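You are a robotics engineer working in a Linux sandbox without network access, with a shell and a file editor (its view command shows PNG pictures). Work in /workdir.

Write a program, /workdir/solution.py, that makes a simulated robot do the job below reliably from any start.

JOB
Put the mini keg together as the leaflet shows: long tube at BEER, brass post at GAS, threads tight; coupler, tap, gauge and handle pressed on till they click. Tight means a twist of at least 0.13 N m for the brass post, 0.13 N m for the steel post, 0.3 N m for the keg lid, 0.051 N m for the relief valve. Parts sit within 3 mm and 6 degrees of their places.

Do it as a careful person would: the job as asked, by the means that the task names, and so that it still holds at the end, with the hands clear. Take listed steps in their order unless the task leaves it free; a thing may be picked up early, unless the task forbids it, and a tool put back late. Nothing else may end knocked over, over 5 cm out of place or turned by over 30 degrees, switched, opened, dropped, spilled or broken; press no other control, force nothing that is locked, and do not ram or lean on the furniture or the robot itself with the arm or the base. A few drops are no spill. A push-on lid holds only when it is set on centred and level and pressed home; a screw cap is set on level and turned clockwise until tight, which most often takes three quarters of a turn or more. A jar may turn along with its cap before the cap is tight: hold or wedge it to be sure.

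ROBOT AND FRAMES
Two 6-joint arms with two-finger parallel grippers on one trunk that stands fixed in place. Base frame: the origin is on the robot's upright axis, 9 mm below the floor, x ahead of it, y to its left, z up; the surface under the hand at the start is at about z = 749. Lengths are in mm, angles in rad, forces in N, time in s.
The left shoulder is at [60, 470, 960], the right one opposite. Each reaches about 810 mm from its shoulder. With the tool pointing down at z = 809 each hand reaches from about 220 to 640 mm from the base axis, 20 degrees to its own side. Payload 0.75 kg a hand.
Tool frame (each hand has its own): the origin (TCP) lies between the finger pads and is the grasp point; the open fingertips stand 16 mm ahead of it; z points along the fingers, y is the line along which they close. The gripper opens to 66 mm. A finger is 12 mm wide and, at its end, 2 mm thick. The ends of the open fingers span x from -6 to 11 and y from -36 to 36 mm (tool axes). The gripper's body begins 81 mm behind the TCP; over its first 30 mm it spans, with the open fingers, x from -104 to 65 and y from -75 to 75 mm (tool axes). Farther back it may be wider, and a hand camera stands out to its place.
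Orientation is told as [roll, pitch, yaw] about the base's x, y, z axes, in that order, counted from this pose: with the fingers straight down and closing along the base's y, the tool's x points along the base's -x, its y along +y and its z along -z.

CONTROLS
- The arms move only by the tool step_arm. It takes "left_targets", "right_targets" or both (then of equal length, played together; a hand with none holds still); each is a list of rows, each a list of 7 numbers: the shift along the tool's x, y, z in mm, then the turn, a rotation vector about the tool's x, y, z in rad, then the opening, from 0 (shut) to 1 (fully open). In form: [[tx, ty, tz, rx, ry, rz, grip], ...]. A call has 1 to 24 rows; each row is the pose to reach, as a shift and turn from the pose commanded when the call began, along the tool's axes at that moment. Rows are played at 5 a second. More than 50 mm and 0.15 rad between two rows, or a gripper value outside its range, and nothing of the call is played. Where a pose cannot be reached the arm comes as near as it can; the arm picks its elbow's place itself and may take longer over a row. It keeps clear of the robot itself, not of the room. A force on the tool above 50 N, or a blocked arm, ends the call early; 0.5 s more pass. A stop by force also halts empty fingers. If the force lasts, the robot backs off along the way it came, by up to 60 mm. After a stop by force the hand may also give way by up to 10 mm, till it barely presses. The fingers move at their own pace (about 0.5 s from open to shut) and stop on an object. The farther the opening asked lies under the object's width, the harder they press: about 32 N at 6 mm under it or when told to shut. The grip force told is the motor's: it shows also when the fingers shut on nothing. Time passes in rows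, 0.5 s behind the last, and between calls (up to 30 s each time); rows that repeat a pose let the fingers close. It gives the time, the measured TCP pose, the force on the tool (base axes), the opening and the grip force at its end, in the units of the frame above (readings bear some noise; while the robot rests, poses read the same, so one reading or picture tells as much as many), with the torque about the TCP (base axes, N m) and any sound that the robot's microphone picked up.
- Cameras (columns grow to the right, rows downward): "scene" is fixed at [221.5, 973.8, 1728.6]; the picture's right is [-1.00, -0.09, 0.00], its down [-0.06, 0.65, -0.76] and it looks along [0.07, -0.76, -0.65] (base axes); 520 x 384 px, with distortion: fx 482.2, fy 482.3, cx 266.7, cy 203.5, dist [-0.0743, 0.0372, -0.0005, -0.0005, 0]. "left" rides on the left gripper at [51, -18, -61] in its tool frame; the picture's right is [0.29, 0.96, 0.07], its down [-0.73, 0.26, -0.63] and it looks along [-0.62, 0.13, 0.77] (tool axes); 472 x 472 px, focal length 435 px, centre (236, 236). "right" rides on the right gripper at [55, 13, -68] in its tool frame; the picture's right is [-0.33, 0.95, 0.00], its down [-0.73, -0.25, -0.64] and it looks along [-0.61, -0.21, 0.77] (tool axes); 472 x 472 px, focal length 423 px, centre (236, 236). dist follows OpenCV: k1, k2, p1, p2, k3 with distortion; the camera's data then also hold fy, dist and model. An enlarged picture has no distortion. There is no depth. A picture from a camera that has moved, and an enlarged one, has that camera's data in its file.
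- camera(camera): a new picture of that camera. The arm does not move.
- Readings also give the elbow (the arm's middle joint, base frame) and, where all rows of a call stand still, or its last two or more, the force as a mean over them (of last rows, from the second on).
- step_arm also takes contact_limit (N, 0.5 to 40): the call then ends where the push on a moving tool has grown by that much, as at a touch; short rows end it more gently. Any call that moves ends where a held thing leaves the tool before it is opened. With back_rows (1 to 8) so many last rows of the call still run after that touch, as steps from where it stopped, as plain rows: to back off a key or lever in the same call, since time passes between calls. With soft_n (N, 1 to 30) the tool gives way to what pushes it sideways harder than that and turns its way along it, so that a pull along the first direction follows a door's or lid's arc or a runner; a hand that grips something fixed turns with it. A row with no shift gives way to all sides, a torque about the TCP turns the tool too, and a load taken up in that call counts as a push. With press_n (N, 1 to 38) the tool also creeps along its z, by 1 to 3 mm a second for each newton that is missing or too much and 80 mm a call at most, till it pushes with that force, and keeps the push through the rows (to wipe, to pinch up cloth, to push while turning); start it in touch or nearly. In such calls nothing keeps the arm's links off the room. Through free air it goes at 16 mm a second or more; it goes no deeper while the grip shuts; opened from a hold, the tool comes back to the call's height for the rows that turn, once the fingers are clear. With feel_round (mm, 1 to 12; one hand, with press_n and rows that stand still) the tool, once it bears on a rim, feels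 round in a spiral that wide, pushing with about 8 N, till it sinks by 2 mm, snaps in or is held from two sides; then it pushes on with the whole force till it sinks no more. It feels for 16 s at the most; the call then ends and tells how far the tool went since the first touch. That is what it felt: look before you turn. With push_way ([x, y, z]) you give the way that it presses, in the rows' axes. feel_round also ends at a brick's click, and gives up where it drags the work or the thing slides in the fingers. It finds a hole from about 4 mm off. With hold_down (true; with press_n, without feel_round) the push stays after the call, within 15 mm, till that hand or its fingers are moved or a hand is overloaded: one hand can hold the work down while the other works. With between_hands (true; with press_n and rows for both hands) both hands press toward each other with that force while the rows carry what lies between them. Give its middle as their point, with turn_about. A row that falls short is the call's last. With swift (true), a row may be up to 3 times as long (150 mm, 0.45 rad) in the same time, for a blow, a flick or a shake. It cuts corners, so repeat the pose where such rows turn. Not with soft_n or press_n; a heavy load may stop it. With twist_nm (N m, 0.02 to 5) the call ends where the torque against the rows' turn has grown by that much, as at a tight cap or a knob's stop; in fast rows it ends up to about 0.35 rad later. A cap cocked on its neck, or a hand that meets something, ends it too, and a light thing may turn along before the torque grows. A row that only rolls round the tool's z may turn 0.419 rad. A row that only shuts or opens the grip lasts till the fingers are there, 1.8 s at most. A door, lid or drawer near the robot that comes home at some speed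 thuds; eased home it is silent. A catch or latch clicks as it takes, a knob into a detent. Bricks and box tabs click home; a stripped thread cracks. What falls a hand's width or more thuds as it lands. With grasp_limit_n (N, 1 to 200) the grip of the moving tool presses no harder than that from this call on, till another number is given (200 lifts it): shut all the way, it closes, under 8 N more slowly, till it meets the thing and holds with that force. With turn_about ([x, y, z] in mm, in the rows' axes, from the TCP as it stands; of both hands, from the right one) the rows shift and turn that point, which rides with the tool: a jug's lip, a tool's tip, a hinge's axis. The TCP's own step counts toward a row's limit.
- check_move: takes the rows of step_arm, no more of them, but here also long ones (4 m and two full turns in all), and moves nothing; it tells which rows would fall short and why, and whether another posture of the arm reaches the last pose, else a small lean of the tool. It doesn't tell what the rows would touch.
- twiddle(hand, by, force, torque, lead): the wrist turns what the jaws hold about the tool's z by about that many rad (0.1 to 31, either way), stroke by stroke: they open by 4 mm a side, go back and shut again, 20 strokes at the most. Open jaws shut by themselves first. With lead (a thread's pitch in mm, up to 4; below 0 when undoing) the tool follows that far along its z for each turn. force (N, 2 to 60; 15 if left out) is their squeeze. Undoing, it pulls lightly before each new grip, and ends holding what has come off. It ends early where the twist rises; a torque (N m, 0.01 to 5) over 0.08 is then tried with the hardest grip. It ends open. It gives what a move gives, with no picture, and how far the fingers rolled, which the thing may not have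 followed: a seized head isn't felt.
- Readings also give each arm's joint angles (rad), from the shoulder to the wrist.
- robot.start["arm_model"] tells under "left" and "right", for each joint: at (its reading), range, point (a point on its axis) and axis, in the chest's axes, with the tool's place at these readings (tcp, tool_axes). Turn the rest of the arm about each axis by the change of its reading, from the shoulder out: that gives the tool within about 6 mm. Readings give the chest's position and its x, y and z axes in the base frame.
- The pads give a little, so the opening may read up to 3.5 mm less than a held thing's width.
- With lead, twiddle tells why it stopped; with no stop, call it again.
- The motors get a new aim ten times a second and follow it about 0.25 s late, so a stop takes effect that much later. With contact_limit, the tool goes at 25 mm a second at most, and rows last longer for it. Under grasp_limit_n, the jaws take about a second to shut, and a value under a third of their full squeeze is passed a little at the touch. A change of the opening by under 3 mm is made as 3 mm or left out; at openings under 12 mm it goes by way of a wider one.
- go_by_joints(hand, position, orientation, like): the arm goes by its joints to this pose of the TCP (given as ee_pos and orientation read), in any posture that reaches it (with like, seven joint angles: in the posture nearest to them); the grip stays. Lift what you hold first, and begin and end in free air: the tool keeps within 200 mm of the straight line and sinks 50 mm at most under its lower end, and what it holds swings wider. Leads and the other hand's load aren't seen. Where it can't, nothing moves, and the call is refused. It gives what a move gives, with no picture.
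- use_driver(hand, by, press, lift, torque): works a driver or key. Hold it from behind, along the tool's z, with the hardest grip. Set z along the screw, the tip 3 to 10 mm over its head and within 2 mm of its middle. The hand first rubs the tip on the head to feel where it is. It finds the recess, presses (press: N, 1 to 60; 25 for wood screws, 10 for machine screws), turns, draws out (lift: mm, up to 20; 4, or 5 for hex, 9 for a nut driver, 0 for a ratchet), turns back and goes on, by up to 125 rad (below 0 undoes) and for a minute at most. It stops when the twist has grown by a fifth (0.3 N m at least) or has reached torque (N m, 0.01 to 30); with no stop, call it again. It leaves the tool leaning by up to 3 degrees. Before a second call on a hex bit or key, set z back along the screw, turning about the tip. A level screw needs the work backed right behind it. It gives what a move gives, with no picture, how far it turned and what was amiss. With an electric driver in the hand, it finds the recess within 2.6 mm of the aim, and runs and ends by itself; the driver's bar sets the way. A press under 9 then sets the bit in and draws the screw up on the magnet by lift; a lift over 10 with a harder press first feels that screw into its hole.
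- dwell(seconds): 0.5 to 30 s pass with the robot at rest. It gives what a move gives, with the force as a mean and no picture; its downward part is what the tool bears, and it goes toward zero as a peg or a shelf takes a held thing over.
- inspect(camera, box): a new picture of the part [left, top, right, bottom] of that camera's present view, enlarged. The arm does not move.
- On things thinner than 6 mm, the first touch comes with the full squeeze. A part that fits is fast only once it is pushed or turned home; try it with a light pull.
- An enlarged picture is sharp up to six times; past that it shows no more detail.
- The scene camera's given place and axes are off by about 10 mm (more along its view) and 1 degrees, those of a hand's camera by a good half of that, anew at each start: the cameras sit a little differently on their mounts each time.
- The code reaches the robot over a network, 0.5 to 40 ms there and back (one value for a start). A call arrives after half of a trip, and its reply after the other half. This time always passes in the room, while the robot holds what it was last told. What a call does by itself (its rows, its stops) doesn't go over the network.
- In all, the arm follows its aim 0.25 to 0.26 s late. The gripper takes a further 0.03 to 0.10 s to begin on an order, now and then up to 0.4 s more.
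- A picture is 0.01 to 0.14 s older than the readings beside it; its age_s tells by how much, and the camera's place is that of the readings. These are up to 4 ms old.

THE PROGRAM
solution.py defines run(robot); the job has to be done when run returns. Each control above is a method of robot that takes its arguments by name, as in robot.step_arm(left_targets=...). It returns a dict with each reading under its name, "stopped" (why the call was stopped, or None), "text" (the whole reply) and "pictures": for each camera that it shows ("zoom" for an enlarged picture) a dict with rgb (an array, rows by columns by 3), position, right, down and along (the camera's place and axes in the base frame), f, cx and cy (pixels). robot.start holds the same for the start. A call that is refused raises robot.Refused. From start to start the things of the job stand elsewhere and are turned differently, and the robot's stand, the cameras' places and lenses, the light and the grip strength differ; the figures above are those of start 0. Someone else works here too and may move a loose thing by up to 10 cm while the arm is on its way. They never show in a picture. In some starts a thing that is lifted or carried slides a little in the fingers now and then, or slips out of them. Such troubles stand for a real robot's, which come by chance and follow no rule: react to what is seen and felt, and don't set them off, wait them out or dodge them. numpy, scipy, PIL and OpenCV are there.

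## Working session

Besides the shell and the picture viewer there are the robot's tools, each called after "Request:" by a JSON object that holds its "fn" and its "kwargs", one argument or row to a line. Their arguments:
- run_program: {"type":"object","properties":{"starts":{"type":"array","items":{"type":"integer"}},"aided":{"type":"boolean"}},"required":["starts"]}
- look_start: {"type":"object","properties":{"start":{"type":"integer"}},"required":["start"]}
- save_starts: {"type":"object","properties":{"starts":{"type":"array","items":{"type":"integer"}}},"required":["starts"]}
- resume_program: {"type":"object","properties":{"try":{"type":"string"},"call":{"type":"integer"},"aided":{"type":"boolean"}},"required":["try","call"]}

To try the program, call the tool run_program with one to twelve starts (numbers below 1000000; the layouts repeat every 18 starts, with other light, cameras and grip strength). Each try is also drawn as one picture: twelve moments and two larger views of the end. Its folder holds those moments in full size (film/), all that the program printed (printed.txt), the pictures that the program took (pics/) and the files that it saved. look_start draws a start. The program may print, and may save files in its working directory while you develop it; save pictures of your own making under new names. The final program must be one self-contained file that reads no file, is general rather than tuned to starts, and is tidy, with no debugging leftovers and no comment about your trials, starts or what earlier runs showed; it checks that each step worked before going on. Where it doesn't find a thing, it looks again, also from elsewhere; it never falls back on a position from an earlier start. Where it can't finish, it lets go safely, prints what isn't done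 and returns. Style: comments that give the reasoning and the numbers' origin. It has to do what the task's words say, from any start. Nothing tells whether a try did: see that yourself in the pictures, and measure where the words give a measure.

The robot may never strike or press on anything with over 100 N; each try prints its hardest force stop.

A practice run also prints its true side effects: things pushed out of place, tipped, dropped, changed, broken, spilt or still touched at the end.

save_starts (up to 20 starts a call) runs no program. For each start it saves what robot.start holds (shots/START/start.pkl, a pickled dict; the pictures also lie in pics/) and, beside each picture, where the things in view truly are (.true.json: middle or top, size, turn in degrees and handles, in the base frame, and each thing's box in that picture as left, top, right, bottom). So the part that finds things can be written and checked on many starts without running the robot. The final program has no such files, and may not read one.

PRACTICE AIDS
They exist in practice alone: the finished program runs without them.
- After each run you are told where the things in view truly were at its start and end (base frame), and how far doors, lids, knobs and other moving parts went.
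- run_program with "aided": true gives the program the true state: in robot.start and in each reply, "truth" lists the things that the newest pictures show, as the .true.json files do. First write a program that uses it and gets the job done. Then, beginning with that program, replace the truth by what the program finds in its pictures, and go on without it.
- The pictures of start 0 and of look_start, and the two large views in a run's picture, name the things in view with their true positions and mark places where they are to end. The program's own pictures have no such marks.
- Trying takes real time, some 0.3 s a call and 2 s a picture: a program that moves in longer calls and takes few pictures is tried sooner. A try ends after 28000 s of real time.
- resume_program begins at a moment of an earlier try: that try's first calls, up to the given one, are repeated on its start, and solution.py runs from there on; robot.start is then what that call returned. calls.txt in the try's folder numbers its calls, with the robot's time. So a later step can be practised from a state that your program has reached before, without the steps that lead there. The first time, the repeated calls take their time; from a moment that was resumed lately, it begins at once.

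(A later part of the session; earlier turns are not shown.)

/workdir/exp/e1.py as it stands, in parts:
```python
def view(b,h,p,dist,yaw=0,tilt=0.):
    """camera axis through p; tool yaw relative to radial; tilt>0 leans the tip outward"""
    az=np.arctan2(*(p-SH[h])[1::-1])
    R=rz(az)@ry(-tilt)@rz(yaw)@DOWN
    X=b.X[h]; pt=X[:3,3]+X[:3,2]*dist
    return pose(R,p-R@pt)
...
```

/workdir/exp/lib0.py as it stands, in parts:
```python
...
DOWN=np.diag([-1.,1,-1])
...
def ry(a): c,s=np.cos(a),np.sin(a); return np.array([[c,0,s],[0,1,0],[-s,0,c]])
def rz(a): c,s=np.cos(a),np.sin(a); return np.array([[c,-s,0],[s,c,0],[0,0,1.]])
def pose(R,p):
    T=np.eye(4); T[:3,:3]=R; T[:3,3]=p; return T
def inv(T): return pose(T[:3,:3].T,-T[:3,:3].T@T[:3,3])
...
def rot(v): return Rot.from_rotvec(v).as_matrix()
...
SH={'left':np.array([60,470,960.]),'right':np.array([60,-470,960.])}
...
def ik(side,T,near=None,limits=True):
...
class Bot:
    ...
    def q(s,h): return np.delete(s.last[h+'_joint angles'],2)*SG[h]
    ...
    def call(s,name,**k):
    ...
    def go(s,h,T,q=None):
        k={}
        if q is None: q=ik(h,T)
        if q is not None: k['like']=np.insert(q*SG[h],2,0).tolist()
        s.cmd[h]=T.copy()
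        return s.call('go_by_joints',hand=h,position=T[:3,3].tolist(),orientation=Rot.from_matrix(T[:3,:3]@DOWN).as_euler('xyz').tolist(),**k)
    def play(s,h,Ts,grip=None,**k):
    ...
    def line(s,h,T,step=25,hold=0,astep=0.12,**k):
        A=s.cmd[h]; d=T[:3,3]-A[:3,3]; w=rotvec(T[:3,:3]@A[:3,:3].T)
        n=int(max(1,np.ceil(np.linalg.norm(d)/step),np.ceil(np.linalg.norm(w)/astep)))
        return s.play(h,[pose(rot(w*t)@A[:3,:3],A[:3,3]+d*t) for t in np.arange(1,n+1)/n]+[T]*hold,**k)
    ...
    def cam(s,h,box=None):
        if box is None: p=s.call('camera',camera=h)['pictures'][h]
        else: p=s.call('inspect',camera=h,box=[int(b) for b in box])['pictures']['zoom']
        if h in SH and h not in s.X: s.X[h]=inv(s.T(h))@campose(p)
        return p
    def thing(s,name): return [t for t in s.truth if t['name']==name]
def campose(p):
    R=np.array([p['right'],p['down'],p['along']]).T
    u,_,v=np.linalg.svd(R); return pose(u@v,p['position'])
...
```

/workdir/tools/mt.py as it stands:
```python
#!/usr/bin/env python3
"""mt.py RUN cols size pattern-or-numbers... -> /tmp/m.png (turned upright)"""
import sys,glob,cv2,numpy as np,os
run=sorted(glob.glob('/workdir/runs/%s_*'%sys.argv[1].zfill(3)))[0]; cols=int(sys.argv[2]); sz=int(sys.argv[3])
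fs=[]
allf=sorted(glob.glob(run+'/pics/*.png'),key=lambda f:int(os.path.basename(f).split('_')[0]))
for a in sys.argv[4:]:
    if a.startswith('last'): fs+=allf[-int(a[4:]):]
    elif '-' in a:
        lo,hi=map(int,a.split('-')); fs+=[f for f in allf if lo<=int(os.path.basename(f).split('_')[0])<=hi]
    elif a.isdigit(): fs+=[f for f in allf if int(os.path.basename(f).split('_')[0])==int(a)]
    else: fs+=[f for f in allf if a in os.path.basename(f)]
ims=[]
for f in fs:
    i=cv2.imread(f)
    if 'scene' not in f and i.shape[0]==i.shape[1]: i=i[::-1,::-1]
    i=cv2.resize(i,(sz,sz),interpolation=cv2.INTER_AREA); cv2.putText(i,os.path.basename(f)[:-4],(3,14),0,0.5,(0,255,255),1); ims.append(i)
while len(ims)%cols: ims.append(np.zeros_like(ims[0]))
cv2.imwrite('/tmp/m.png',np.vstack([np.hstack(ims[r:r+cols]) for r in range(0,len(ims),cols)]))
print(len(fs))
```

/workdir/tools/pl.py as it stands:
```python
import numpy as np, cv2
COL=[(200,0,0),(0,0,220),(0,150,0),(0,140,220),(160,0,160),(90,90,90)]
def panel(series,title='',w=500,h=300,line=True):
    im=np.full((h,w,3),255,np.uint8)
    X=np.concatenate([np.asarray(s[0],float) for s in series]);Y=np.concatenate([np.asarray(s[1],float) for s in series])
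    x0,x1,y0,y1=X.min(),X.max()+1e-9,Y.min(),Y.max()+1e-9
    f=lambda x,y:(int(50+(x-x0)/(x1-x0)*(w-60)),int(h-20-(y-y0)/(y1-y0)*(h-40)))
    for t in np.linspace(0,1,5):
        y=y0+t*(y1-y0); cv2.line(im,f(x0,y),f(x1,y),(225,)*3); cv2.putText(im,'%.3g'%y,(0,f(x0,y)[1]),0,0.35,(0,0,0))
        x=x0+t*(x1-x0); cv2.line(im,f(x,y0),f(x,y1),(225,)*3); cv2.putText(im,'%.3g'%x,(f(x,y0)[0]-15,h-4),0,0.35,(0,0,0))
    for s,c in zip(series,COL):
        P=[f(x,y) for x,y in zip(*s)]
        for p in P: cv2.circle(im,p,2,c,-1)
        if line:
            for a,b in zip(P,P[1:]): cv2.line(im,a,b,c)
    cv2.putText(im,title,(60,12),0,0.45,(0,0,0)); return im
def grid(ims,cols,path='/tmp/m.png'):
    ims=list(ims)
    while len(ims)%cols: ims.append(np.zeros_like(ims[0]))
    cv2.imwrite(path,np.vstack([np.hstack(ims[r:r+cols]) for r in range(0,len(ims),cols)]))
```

View /tmp/m.png

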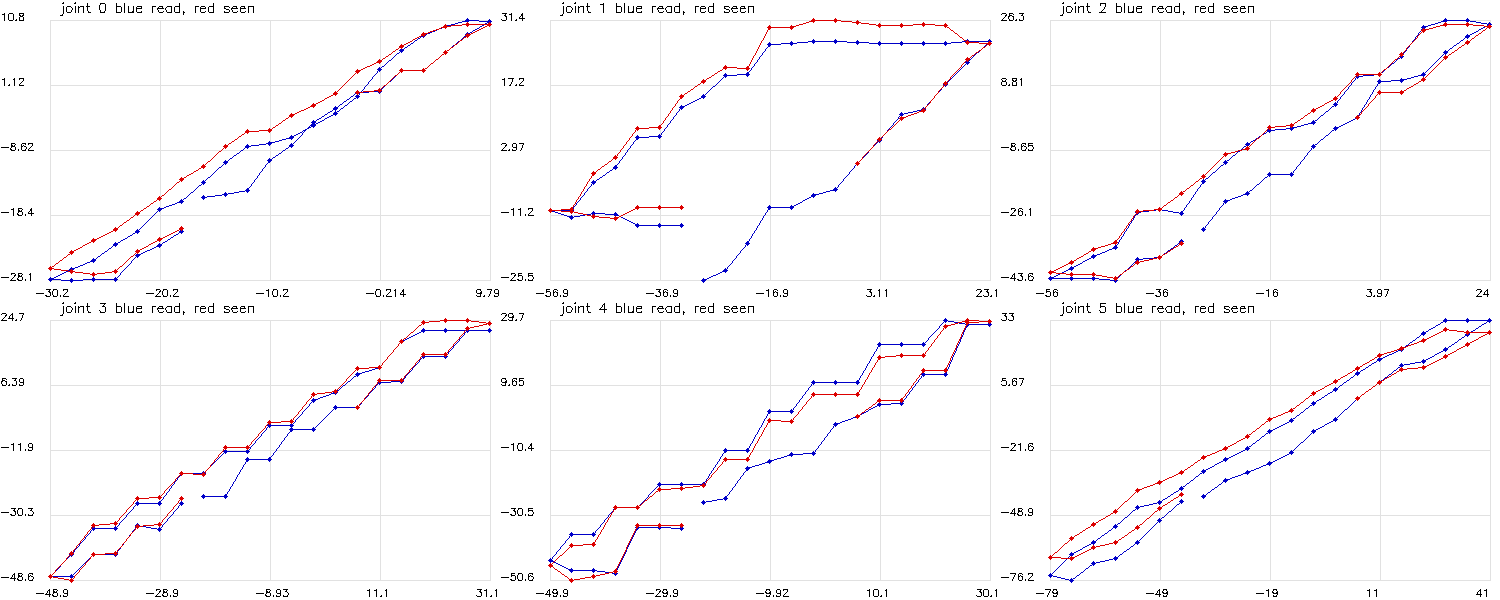

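```bash
cd /workdir
cat > exp/e3.py <<'E'
def main(b):
    rng=np.random.default_rng(1)
    K=b.thing('mini keg')[0]; k=np.array(K['centre']); k[2]=K['foot_top_z'][1]-20
    for h in SH:
        b.go(h,pose(DOWN,[300,450*np.sign(SH[h][1]),1100]))
    for h in SH:
        az=np.arctan2(*(k-SH[h])[1::-1]); X=b.X[h]; n=0; tries=0
        while n<36 and tries<20000:
            tries+=1
            R=rz(az+rng.uniform(-1.3,1.3))@ry(-rng.uniform(-0.4,1.4))@rz(rng.uniform(-3,3))@DOWN
            p=k-R@(X[:3,3]+X[:3,2]*rng.uniform(220,330)-X[:3,1]*30)
            T=pose(R,p); C=T@X; q=ik(h,T)
            if q is None or q[2]<0.5 or C[2,2]>-0.55: continue
            body=np.array([[x,y,z,1] for x in(-110,80) for y in(-75,75) for z in(-70,-130)]+[[0,0,16,1]])@T.T
            if body[:,2].min()<k[2]+70 or body[:,0].max()>640: continue
            try: b.go(h,T)
            except b.r.Refused as e: print(e); continue
            b.call('dwell',seconds=0.5)
            b.cam(h,[0,0,472,472]); n+=1
            if n<3: b.cam(h)
        b.go(h,pose(ry(-0.9)@DOWN,[480,300*np.sign(SH[h][1]),1100]))
        for g in (1,0.6,0.3,0.12,0):
            b.play(h,[b.cmd[h]]*2,grip=g); print(h,g,b.last[h+'_grip_width'],b.last[h+'_grasp_force']); b.cam(h,[0,0,472,472]); b.cam(h,[118,118,354,354])
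        b.play(h,[b.cmd[h]]*2,grip=1)
        b.go(h,pose(DOWN,[300,450*np.sign(SH[h][1]),1100]))
    # look at the left gripper with the right camera
    b.go('right',pose(rz(1.2)@ry(-0.9)@DOWN,[300,-130,1080]))
    for a in (0,1.57,-1.57):
        b.go('left',pose(rz(a-0.35)@DOWN,[400,200,1000])); b.cam('right',[0,0,472,472])
E
cat exp/lib0.py exp/e3.py > solution.py
cat > /tmp/a.py <<'E'
exec(open('/workdir/exp/lib0.py').read())
np.set_printoptions(precision=2,suppress=True,linewidth=200)
for s in range(18):
    d=pickle.load(open(f'/workdir/shots/{s}/start.pkl','rb')); o=[]
    for h in SH:
        T=pose(Rot.from_euler('xyz',d[h+'_orientation']).as_matrix()@DOWN,d[h+'_ee_pos']); X=inv(T)@campose(d['pictures'][h])
        o+=[X[:3,3].round(0),X[:3,2],d['pictures'][h]['f']]
    print(s,*o)
E
python3 /tmp/a.py
```

```text
0 [ 51. -19. -63.] [-0.62  0.14  0.77] 434.8 [ 55.  15. -67.] [-0.61 -0.2   0.77] 422.7
1 [ 49. -10. -64.] [-0.55  0.08  0.83] 442.9 [ 50.  21. -64.] [-0.53 -0.16  0.84] 422.6
2 [ 50. -11. -66.] [-0.59  0.15  0.79] 436.4 [ 53.  16. -66.] [-0.57 -0.21  0.79] 401.5
3 [ 48. -19. -65.] [-0.63  0.2   0.75] 432.3 [ 54.  17. -67.] [-0.55 -0.11  0.83] 445.0
4 [ 42. -18. -63.] [-0.55  0.14  0.82] 424.7 [ 49.  10. -66.] [-0.62 -0.19  0.76] 403.7
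5 [ 52. -12. -63.] [-0.61  0.21  0.76] 433.8 [ 51.  10. -60.] [-0.5  -0.19  0.85] 395.3
6 [ 53. -22. -67.] [-0.62  0.18  0.76] 390.7 [ 51.  10. -67.] [-0.52 -0.17  0.84] 393.0
7 [ 50. -19. -63.] [-0.54  0.16  0.83] 369.6 [ 51.  21. -67.] [-0.57 -0.15  0.81] 466.5
8 [ 48.  -9. -64.] [-0.56  0.08  0.83] 432.0 [ 56.  11. -66.] [-0.58 -0.16  0.8 ] 399.8
9 [ 49. -11. -67.] [-0.54  0.2   0.82] 406.6 [ 53.  12. -67.] [-0.64 -0.11  0.76] 413.0
10 [ 53. -18. -69.] [-0.53  0.21  0.82] 408.6 [ 43.  16. -62.] [-0.58 -0.11  0.81] 386.5
11 [ 50. -22. -69.] [-0.54  0.11  0.83] 461.4 [ 50.  14. -63.] [-0.52 -0.16  0.84] 466.5
12 [ 50. -18. -64.] [-0.61  0.14  0.78] 404.0 [ 49.  10. -63.] [-0.55 -0.1   0.83] 447.4
13 [ 44. -17. -63.] [-0.52  0.11  0.85] 383.0 [ 54.  19. -64.] [-0.58 -0.14  0.8 ] 421.0
14 [ 54. -11. -69.] [-0.55  0.1   0.83] 422.6 [ 52.   9. -66.] [-0.53 -0.14  0.84] 442.8
15 [ 50. -17. -66.] [-0.6   0.16  0.79] 422.5 [ 52.  11. -58.] [-0.54 -0.16  0.83] 386.9
16 [ 47. -13. -63.] [-0.65  0.14  0.75] 427.7 [ 52.  18. -67.] [-0.59 -0.2   0.79] 421.0
17 [ 48. -17. -65.] [-0.53  0.1   0.85] 451.4 [ 51.  18. -65.] [-0.62 -0.19  0.76] 462.3
```

Request:
{"fn": "run_program", "kwargs": {
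  "starts": [0,7],
  "aided": true
}}

```text
start 0: the program ran to its end; ended at 270 s after 265 calls; force stops 0; side effects: none; picture: runs/007_start0/film.png
truly, at the start (base frame, mm): mini keg middle [440.0, -117.0, 830.0], turned -115.0 degrees; short gas tube middle [617.0, 46.0, 772.0], turned -85.0 degrees; poppet middle [507.0, 101.0, 785.0], turned 74.0 degrees; long dip tube middle [471.0, 200.0, 825.0], turned -150.0 degrees; poppet middle [525.0, 52.0, 785.0], turned 25.0 degrees; lid seal middle [447.0, -370.0, 769.0], turned -97.0 degrees; brass post middle [279.0, 132.0, 760.0], turned -163.0 degrees; gas coupler middle [519.0, -444.0, 761.0], turned 103.0 degrees; steel post middle [264.0, 30.0, 760.0], turned 171.0 degrees; beer tap middle [270.0, -129.0, 759.0], turned 132.0 degrees; keg lid middle [285.0, 212.0, 761.0], turned 82.0 degrees; relief valve middle [448.0, 286.0, 758.0], turned -124.0 degrees; pressure gauge middle [558.0, -328.0, 758.0], turned 26.0 degrees; tap handle middle [384.0, -333.0, 759.0], turned 155.0 degrees; tube rack middle [499.0, 124.0, 764.0], turned -70.0 degrees; drying board middle [438.0, -436.0, 759.0], turned -97.0 degrees
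truly, at the end (base frame, mm): mini keg middle [440.0, -117.0, 830.0], turned -115.0 degrees; short gas tube middle [617.0, 46.0, 772.0], turned -85.0 degrees; long dip tube middle [471.0, 200.0, 825.0], turned -150.0 degrees; poppet middle [525.0, 52.0, 785.0], turned 25.0 degrees; lid seal middle [447.0, -370.0, 769.0], turned -97.0 degrees; brass post middle [279.0, 132.0, 760.0], turned -163.0 degrees; gas coupler middle [519.0, -444.0, 761.0], turned 103.0 degrees; steel post middle [264.0, 30.0, 760.0], turned 171.0 degrees; beer tap middle [270.0, -129.0, 759.0], turned 132.0 degrees; keg lid middle [285.0, 212.0, 761.0], turned 82.0 degrees; relief valve middle [448.0, 286.0, 758.0], turned -124.0 degrees; tap handle middle [384.0, -333.0, 759.0], turned 155.0 degrees; tube rack middle [499.0, 124.0, 764.0], turned -70.0 degrees
left 1 66.0 0.0
left 0.6 39.9 0.0
left 0.3 20.1 0.1
left 0.12 8.1 0.1
left 0 0.0 25.1
right 1 66.0 0.0
right 0.6 39.9 0.1
right 0.3 20.1 0.1
right 0.12 8.1 0.1
right 0 0.0 24.7

start 7: the program ran to its end; ended at 292 s after 265 calls; force stops 0; side effects: none; picture: runs/007_start7/film.png
truly, at the start (base frame, mm): mini keg middle [319.0, 37.0, 825.0], turned -175.0 degrees; short gas tube middle [326.0, 323.0, 760.0], turned 88.0 degrees; poppet middle [557.0, 260.0, 775.0], turned 30.0 degrees; long dip tube middle [535.0, 376.0, 819.0], turned -54.0 degrees; poppet middle [568.0, 203.0, 775.0], turned -33.0 degrees; lid seal middle [486.0, -172.0, 757.0], turned -75.0 degrees; brass post middle [372.0, 235.0, 753.0], turned -105.0 degrees; gas coupler middle [567.0, 59.0, 749.0], turned 172.0 degrees; steel post middle [432.0, 257.0, 747.0], turned -74.0 degrees; beer tap middle [317.0, -358.0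, 746.0], turned 79.0 degrees; keg lid middle [316.0, 408.0, 748.0], turned -104.0 degrees; relief valve middle [324.0, 239.0, 745.0], turned -104.0 degrees; pressure gauge middle [415.0, -196.0, 745.0], turned -71.0 degrees; tap handle middle [413.0, -127.0, 746.0], turned 151.0 degrees; tube rack middle [552.0, 287.0, 751.0], turned -79.0 degrees; drying board middle [505.0, -244.0, 746.0], turned -75.0 degrees
truly, at the end (base frame, mm): mini keg middle [319.0, 37.0, 825.0], turned -175.0 degrees; short gas tube middle [326.0, 323.0, 760.0], turned 88.0 degrees; poppet middle [557.0, 260.0, 775.0], turned 30.0 degrees; long dip tube middle [535.0, 376.0, 819.0], turned -54.0 degrees; poppet middle [568.0, 203.0, 775.0], turned -33.0 degrees; lid seal middle [486.0, -172.0, 757.0], turned -75.0 degrees; brass post middle [372.0, 235.0, 753.0], turned -105.0 degrees; gas coupler middle [567.0, 59.0, 749.0], turned 172.0 degrees; steel post middle [432.0, 257.0, 747.0], turned -74.0 degrees; beer tap middle [317.0, -358.0, 746.0], turned 79.0 degrees; keg lid middle [316.0, 408.0, 748.0], turned -104.0 degrees; relief valve middle [324.0, 239.0, 745.0], turned -104.0 degrees; pressure gauge middle [415.0, -196.0, 745.0], turned -71.0 degrees; tap handle middle [413.0, -127.0, 746.0], turned 151.0 degrees; tube rack middle [552.0, 287.0, 751.0], turned -79.0 degrees; drying board middle [505.0, -244.0, 746.0], turned -75.0 degrees
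left 1 66.0 0.0
left 0.6 40.1 0.0
left 0.3 20.1 0.1
left 0.12 8.2 0.0
left 0 0.0 26.2
right 1 66.0 0.0
right 0.6 40.1 0.0
right 0.3 20.1 0.0
right 0.12 8.2 0.0
right 0 0.0 25.4
```

```bash
cd /workdir; ls runs/007_start0/pics/*.png | tail -26 | xargs -n1 basename | tr '\n' ' '; tools/mt.py 7 5 310 5-7 last13
```

```text
233_zoom.png 236_zoom.png 239_zoom.png 242_zoom.png 246_zoom.png 249_zoom.png 252_zoom.png 256_zoom.png 259_zoom.png 262_zoom.png 265_zoom.png 269_zoom.png 272_zoom.png 275_zoom.png 276_zoom.png 278_zoom.png 279_zoom.png 281_zoom.png 282_zoom.png 284_zoom.png 285_zoom.png 287_zoom.png 288_zoom.png 294_zoom.png 296_zoom.png 298_zoom.png 15
```

View /tmp/m.png

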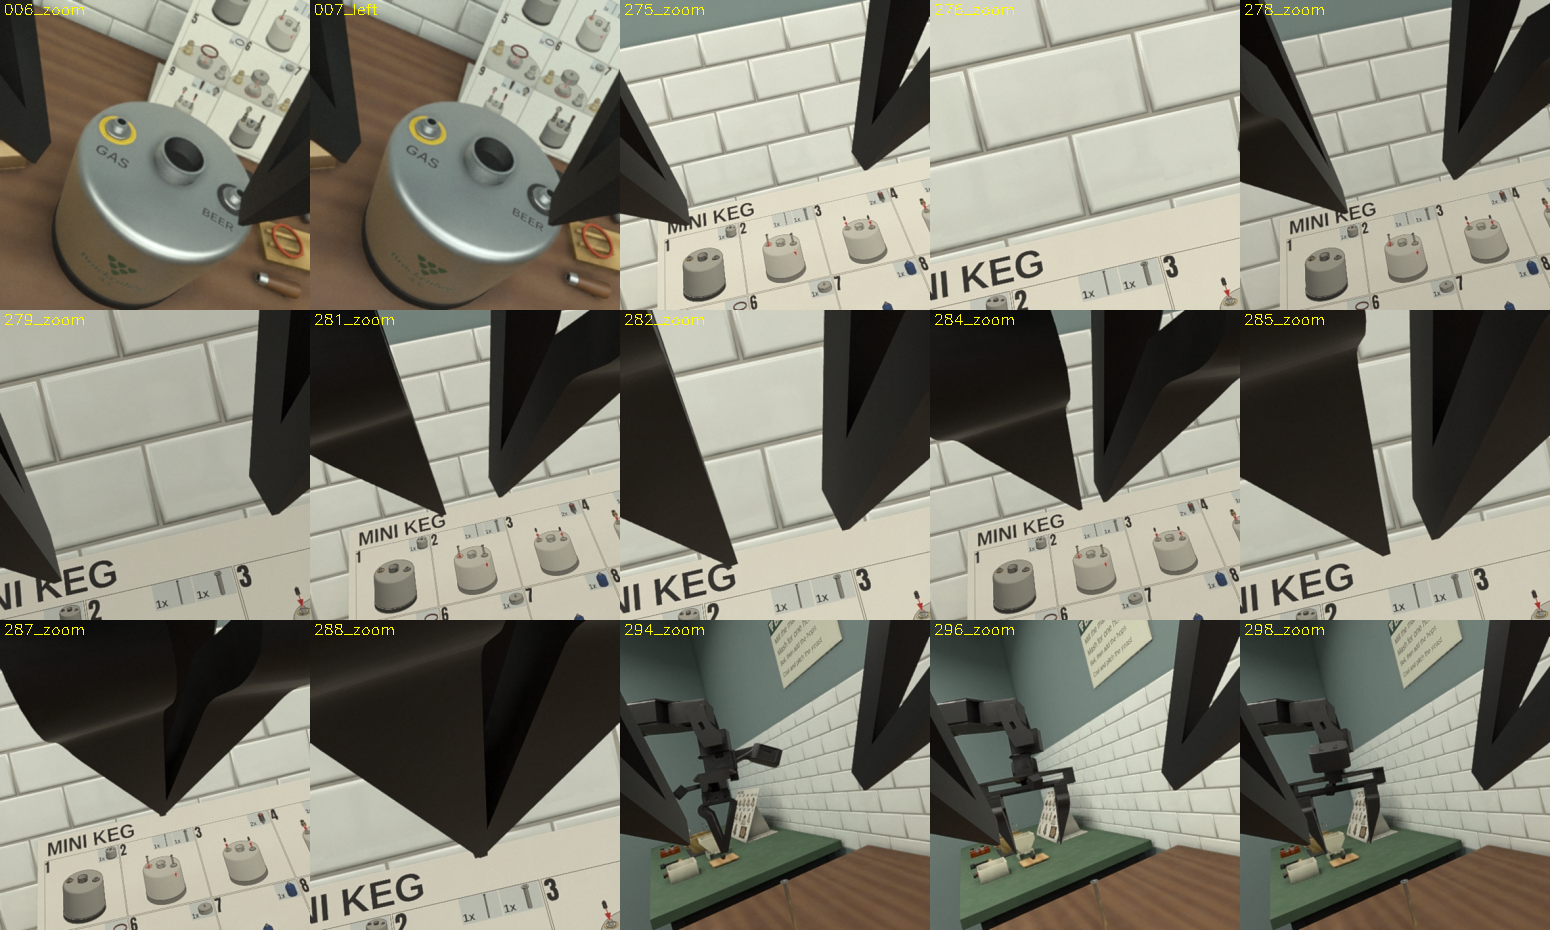

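```bash
cd /workdir; cat > /tmp/a.py <<'E'
exec(open('/workdir/exp/lib0.py').read())
st,L=pickle.load(open('/workdir/runs/007_start0/log.pkl','rb'))
out=[]
for i in (-5,-3):
    p=L[i][2]['pictures']['zoom']; r=L[i-1][2]; h='left'
    T=pose(Rot.from_euler('xyz',r[h+'_orientation']).as_matrix()@DOWN,r[h+'_ee_pos']); M=inv(campose(p))@T
    a,z=np.meshgrid(np.arange(-150,150,.4),np.arange(-260,50,.4))
    P=np.stack([a,0*a,z,1+0*a],-1) if i==-5 else np.stack([0*a,a,z,1+0*a],-1)
    c=P@M.T; u=c[...,:2]/c[...,2:3]*p['f']+235.5
    im=cv2.remap(p['rgb'],u.astype(np.float32),None,cv2.INTER_CUBIC); im=(255*(im/255.)**0.6).astype(np.uint8)
    for v in range(-150,150,50): cv2.line(im,(int((v+150)/.4),0),(int((v+150)/.4),800),(255,255,0)); cv2.putText(im,str(v),(int((v+150)/.4),12),0,.5,(255,0,0))
    for v in range(-250,50,50): cv2.line(im,(0,int((v+260)/.4)),(800,int((v+260)/.4)),(255,255,0)); cv2.putText(im,str(v),(0,int((v+260)/.4)),0,.5,(255,0,0))
    out.append(im)
cv2.imwrite('/tmp/m.png',np.hstack(out)[...,::-1])
E
python3 /tmp/a.py
```

```text
(no output)
```

View /tmp/m.png

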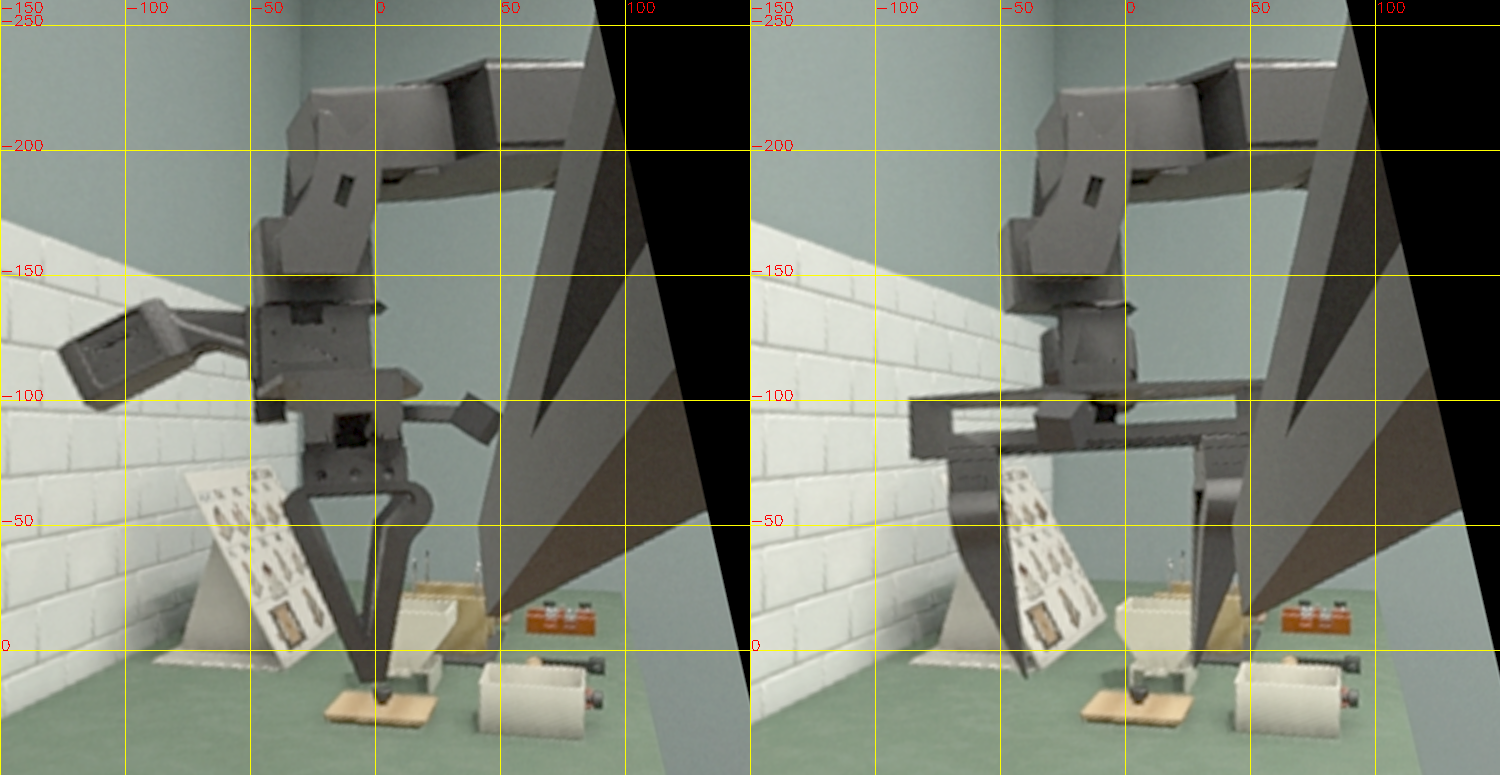

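```bash
cd /workdir
cat > exp/e4.py <<'E'
def camview(b,h,p,dist,az,el):
    """camera looks at p from azimuth az (direction of view), elevation el"""
    X=b.X[h]; a=np.array([np.cos(az)*np.cos(el),np.sin(az)*np.cos(el),-np.sin(el)]); best=None
    R0=Rot.align_vectors([a],[X[:3,2]])[0].as_matrix()
    for roll in np.arange(0,6.28,0.26):
        R=rot(a*roll)@R0; T=pose(R,p-a*dist-R@X[:3,3]); q=ik(h,T)
        if q is None or q[2]<0.5: continue
        body=(np.array([[x,y,z,1] for x in(-110,0,70) for y in(-75,0,75) for z in(-80,-130)]+[[0,y,16,1] for y in(-36,36)]+[[0,0,-240,1]])@T.T)[:,:3]
        if body[:,2].min()<800 or (body[:,0].max()>640 and h=='right'): continue
        if any(((np.linalg.norm(body[:,:2]-c,axis=1)<r)&(body[:,2]<935)).any() for c,r in (([440,-117],125),([471,200],70))): continue
        c=abs(q[3])+0.5*abs(q[5])
        if best is None or c<best[0]: best=(c,T)
    return best and best[1]
def main(b):
    P={}
    for t in b.truth: P.setdefault(t['name'],np.array(t['centre']))
    P['port']=P['mini keg']+[-27,-59,66]; P['neck']=P['mini keg']+[0,0,70]; P['tubetop']=P['long dip tube']+[0,0,65]
    out=[]
    for h,names in (('right',['beer tap','tap handle','lid seal','gas coupler','pressure gauge','port','neck']),('left',['keg lid','brass post','steel post','relief valve','poppet','tubetop'])):
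        for n in names:
            p=P[n]; az0=np.arctan2(*(p-SH[h])[1::-1])
            size={'beer tap':85,'tap handle':80,'lid seal':72,'gas coupler':75,'pressure gauge':70,'keg lid':72,'neck':62,'port':48,'poppet':40,'tubetop':40}.get(n,48)
            for az,el in [(az0,1.57)]+[(az0+a,0.7) for a in (0,1.57,3.14,-1.57)]+[(az0,0.15 if n in('port','neck','tubetop') else 0.4)]:
                T=camview(b,h,p,230,az,el)
                if T is None: continue
                try:
                    U=b.cmd[h].copy(); U[2,3]=max(U[2,3],1060)
                    if U[2,3]>b.cmd[h][2,3]+1: b.line(h,U,step=45)
                    U=T.copy(); U[2,3]=max(U[2,3],1060); b.go(h,U); b.line(h,T,step=45,hold=1)
                except b.r.Refused as e: continue
                c=b.cam(h); t=[t for t in b.truth if t['name']==n]
                v=inv(campose(c))[:3]@np.append(p,1); u=v[:2]/v[2]*c['f']+236; w=int((size/2+22)*c['f']/v[2])
                z=b.cam(h,[int(u[0])-w,int(u[1])-w,int(u[0])+w,int(u[1])+w]); out.append((n,h,az,el,z))
        b.line(h,pose(b.cmd[h][:3,:3],[*b.cmd[h][:2,3],1060]),step=45)
        b.go(h,pose(DOWN,[300,450*np.sign(SH[h][1]),1100]))
    pickle.dump(out,open('views.pkl','wb'))
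E
cat exp/lib0.py exp/e4.py > solution.py
```

```text
(no output)
```

Request:
{"fn": "run_program", "kwargs": {
  "starts": [0],
  "aided": true
}}

```text
start 0: the program ran to its end; ended at 176 s after 195 calls; force stops 0; side effects: none; picture: runs/008_start0/film.png
truly, at the start (base frame, mm): mini keg middle [440.0, -117.0, 830.0], turned -115.0 degrees; short gas tube middle [617.0, 46.0, 772.0], turned -85.0 degrees; poppet middle [507.0, 101.0, 785.0], turned 74.0 degrees; long dip tube middle [471.0, 200.0, 825.0], turned -150.0 degrees; poppet middle [525.0, 52.0, 785.0], turned 25.0 degrees; lid seal middle [447.0, -370.0, 769.0], turned -97.0 degrees; brass post middle [279.0, 132.0, 760.0], turned -163.0 degrees; gas coupler middle [519.0, -444.0, 761.0], turned 103.0 degrees; steel post middle [264.0, 30.0, 760.0], turned 171.0 degrees; beer tap middle [270.0, -129.0, 759.0], turned 132.0 degrees; keg lid middle [285.0, 212.0, 761.0], turned 82.0 degrees; relief valve middle [448.0, 286.0, 758.0], turned -124.0 degrees; pressure gauge middle [558.0, -328.0, 758.0], turned 26.0 degrees; tap handle middle [384.0, -333.0, 759.0], turned 155.0 degrees; tube rack middle [499.0, 124.0, 764.0], turned -70.0 degrees; drying board middle [438.0, -436.0, 759.0], turned -97.0 degrees
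truly, at the end (base frame, mm): mini keg middle [440.0, -117.0, 830.0], turned -115.0 degrees; short gas tube middle [617.0, 46.0, 772.0], turned -85.0 degrees; poppet middle [507.0, 101.0, 785.0], turned 74.0 degrees; long dip tube middle [471.0, 200.0, 825.0], turned -150.0 degrees; poppet middle [525.0, 52.0, 785.0], turned 25.0 degrees; lid seal middle [447.0, -370.0, 769.0], turned -97.0 degrees; brass post middle [279.0, 132.0, 760.0], turned -163.0 degrees; gas coupler middle [519.0, -444.0, 761.0], turned 103.0 degrees; steel post middle [264.0, 30.0, 760.0], turned 171.0 degrees; keg lid middle [285.0, 212.0, 761.0], turned 82.0 degrees; relief valve middle [448.0, 286.0, 758.0], turned -124.0 degrees; pressure gauge middle [558.0, -328.0, 758.0], turned 26.0 degrees; tap handle middle [384.0, -333.0, 759.0], turned 155.0 degrees; drying board middle [438.0, -436.0, 759.0], turned -97.0 degrees
   #2 step_arm None {'right hand out of reach, approached as far as the arm can': "row 5 (row 5: the arm would meet the robot's body; short by 5.0 mm and 0.0 rad)"}
   #62 step_arm None {'right hand out of reach, approached as far as the arm can': 'row 3 (row 3: joint 6 at its end (1 is at the shoulder); short by 44.0 mm and 0.017 rad)'}
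   #119 step_arm None {'left hand out of reach, approached as far as the arm can': "row 6 (row 6: the arm would meet the robot's body; short by 34.0 mm and 0.0 rad)"}
   #134 step_arm None {'left hand out of reach, approached as far as the arm can': "row 6 (row 6: the arm would meet the robot's body; short by 36.0 mm and 0.0 rad)"}
   #144 step_arm None {'left hand out of reach, approached as far as the arm can': "row 6 (row 6: the arm would meet the robot's body; short by 34.0 mm and 0.0 rad)"}
```

```bash
cd /workdir; cat > /tmp/a.py <<'E'
exec(open('/workdir/exp/lib0.py').read());exec(open('/workdir/tools/pl.py').read())
V=pickle.load(open('/workdir/runs/008_start0/views.pkl','rb'))
ims=[]
for i,(n,h,az,el,z) in enumerate(V):
    im=cv2.resize(z['rgb'][::-1,::-1,::-1],(196,196),interpolation=cv2.INTER_AREA); cv2.putText(im,'%d %s %.1f'%(i,n,el),(2,12),0,.4,(0,255,255)); ims.append(im)
grid(ims,8)
E
python3 /tmp/a.py
```

```text
(no output)
```

View /tmp/m.png

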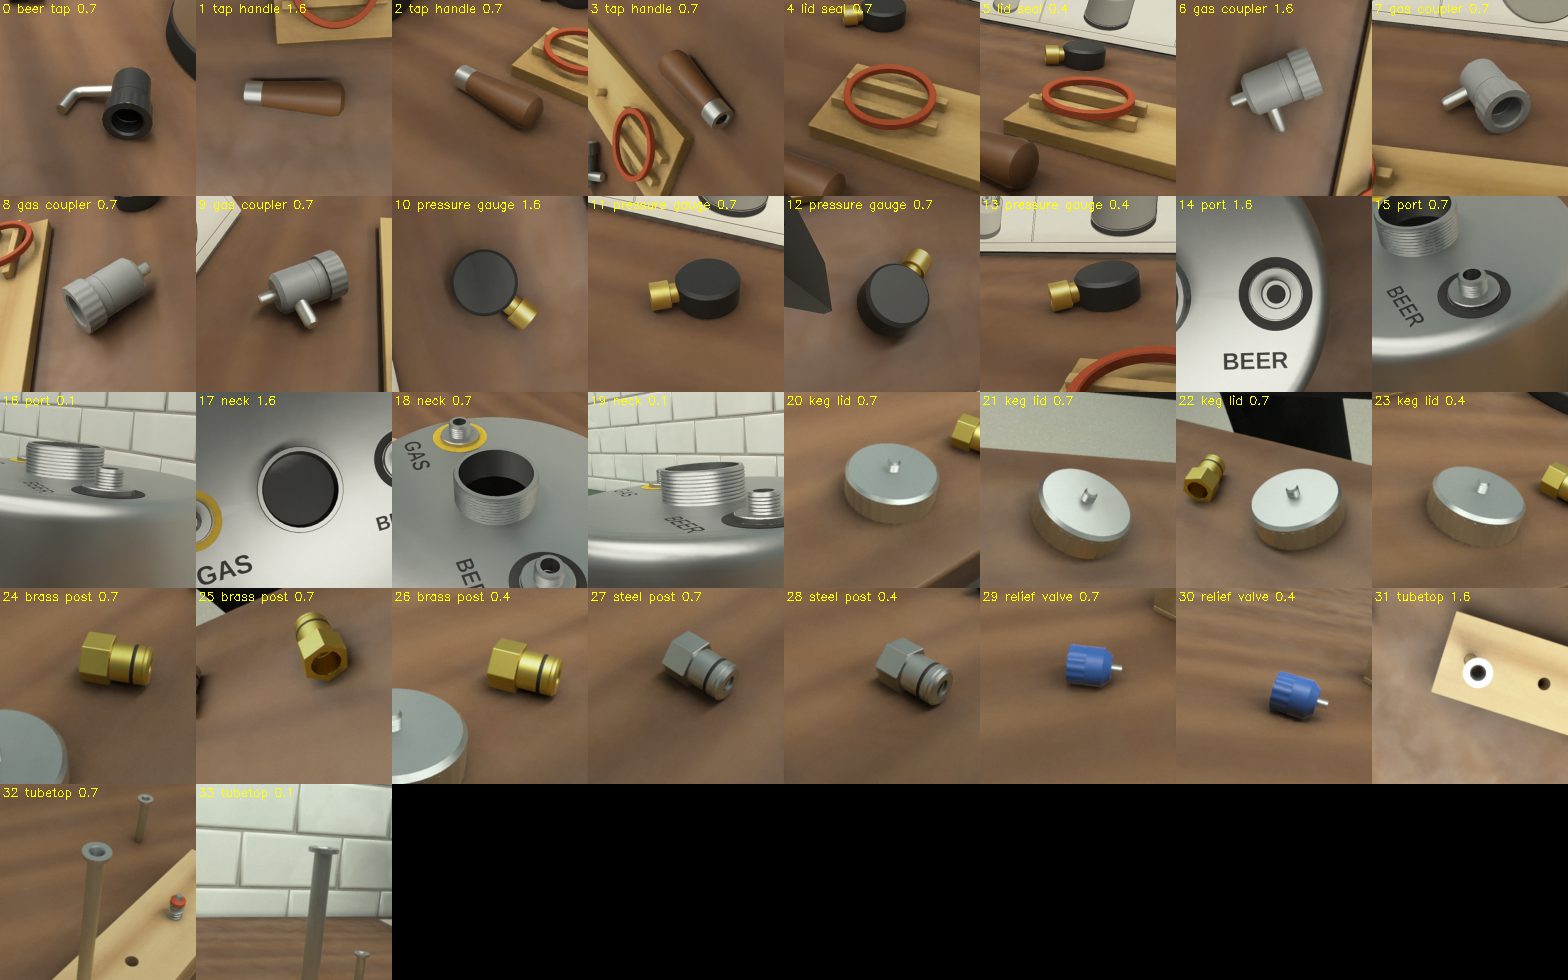

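```bash
cd /workdir; cat > /tmp/a.py <<'E'
exec(open('/workdir/exp/lib0.py').read());exec(open('/workdir/tools/pl.py').read())
V=pickle.load(open('/workdir/runs/008_start0/views.pkl','rb'))
ims=[]
# index, centre in the 196 thumbnail, half-size, angle
for i,cx,cy,hs,a in [(1,98,97,60,7),(6,102,90,60,-22),(10,100,97,60,42),(14,100,98,45,0),(16,108,90,45,3),(15,100,95,45,0),(19,115,95,55,-2),(23,104,114,55,12),(26,133,82,45,9),(30,123,108,40,14),(33,125,75,25,5),(32,177,125,25,15)]:
    im=V[i][4]['rgb'][::-1,::-1,::-1].copy(); k=472/196
    M=cv2.getRotationMatrix2D((cx*k,cy*k),a,195/(hs*k)); M[:,2]+=195-np.array([cx*k,cy*k])
    ims.append(cv2.warpAffine(im,M,(390,390),flags=cv2.INTER_CUBIC))
grid(ims,4)
E
python3 /tmp/a.py
```

```text
(no output)
```

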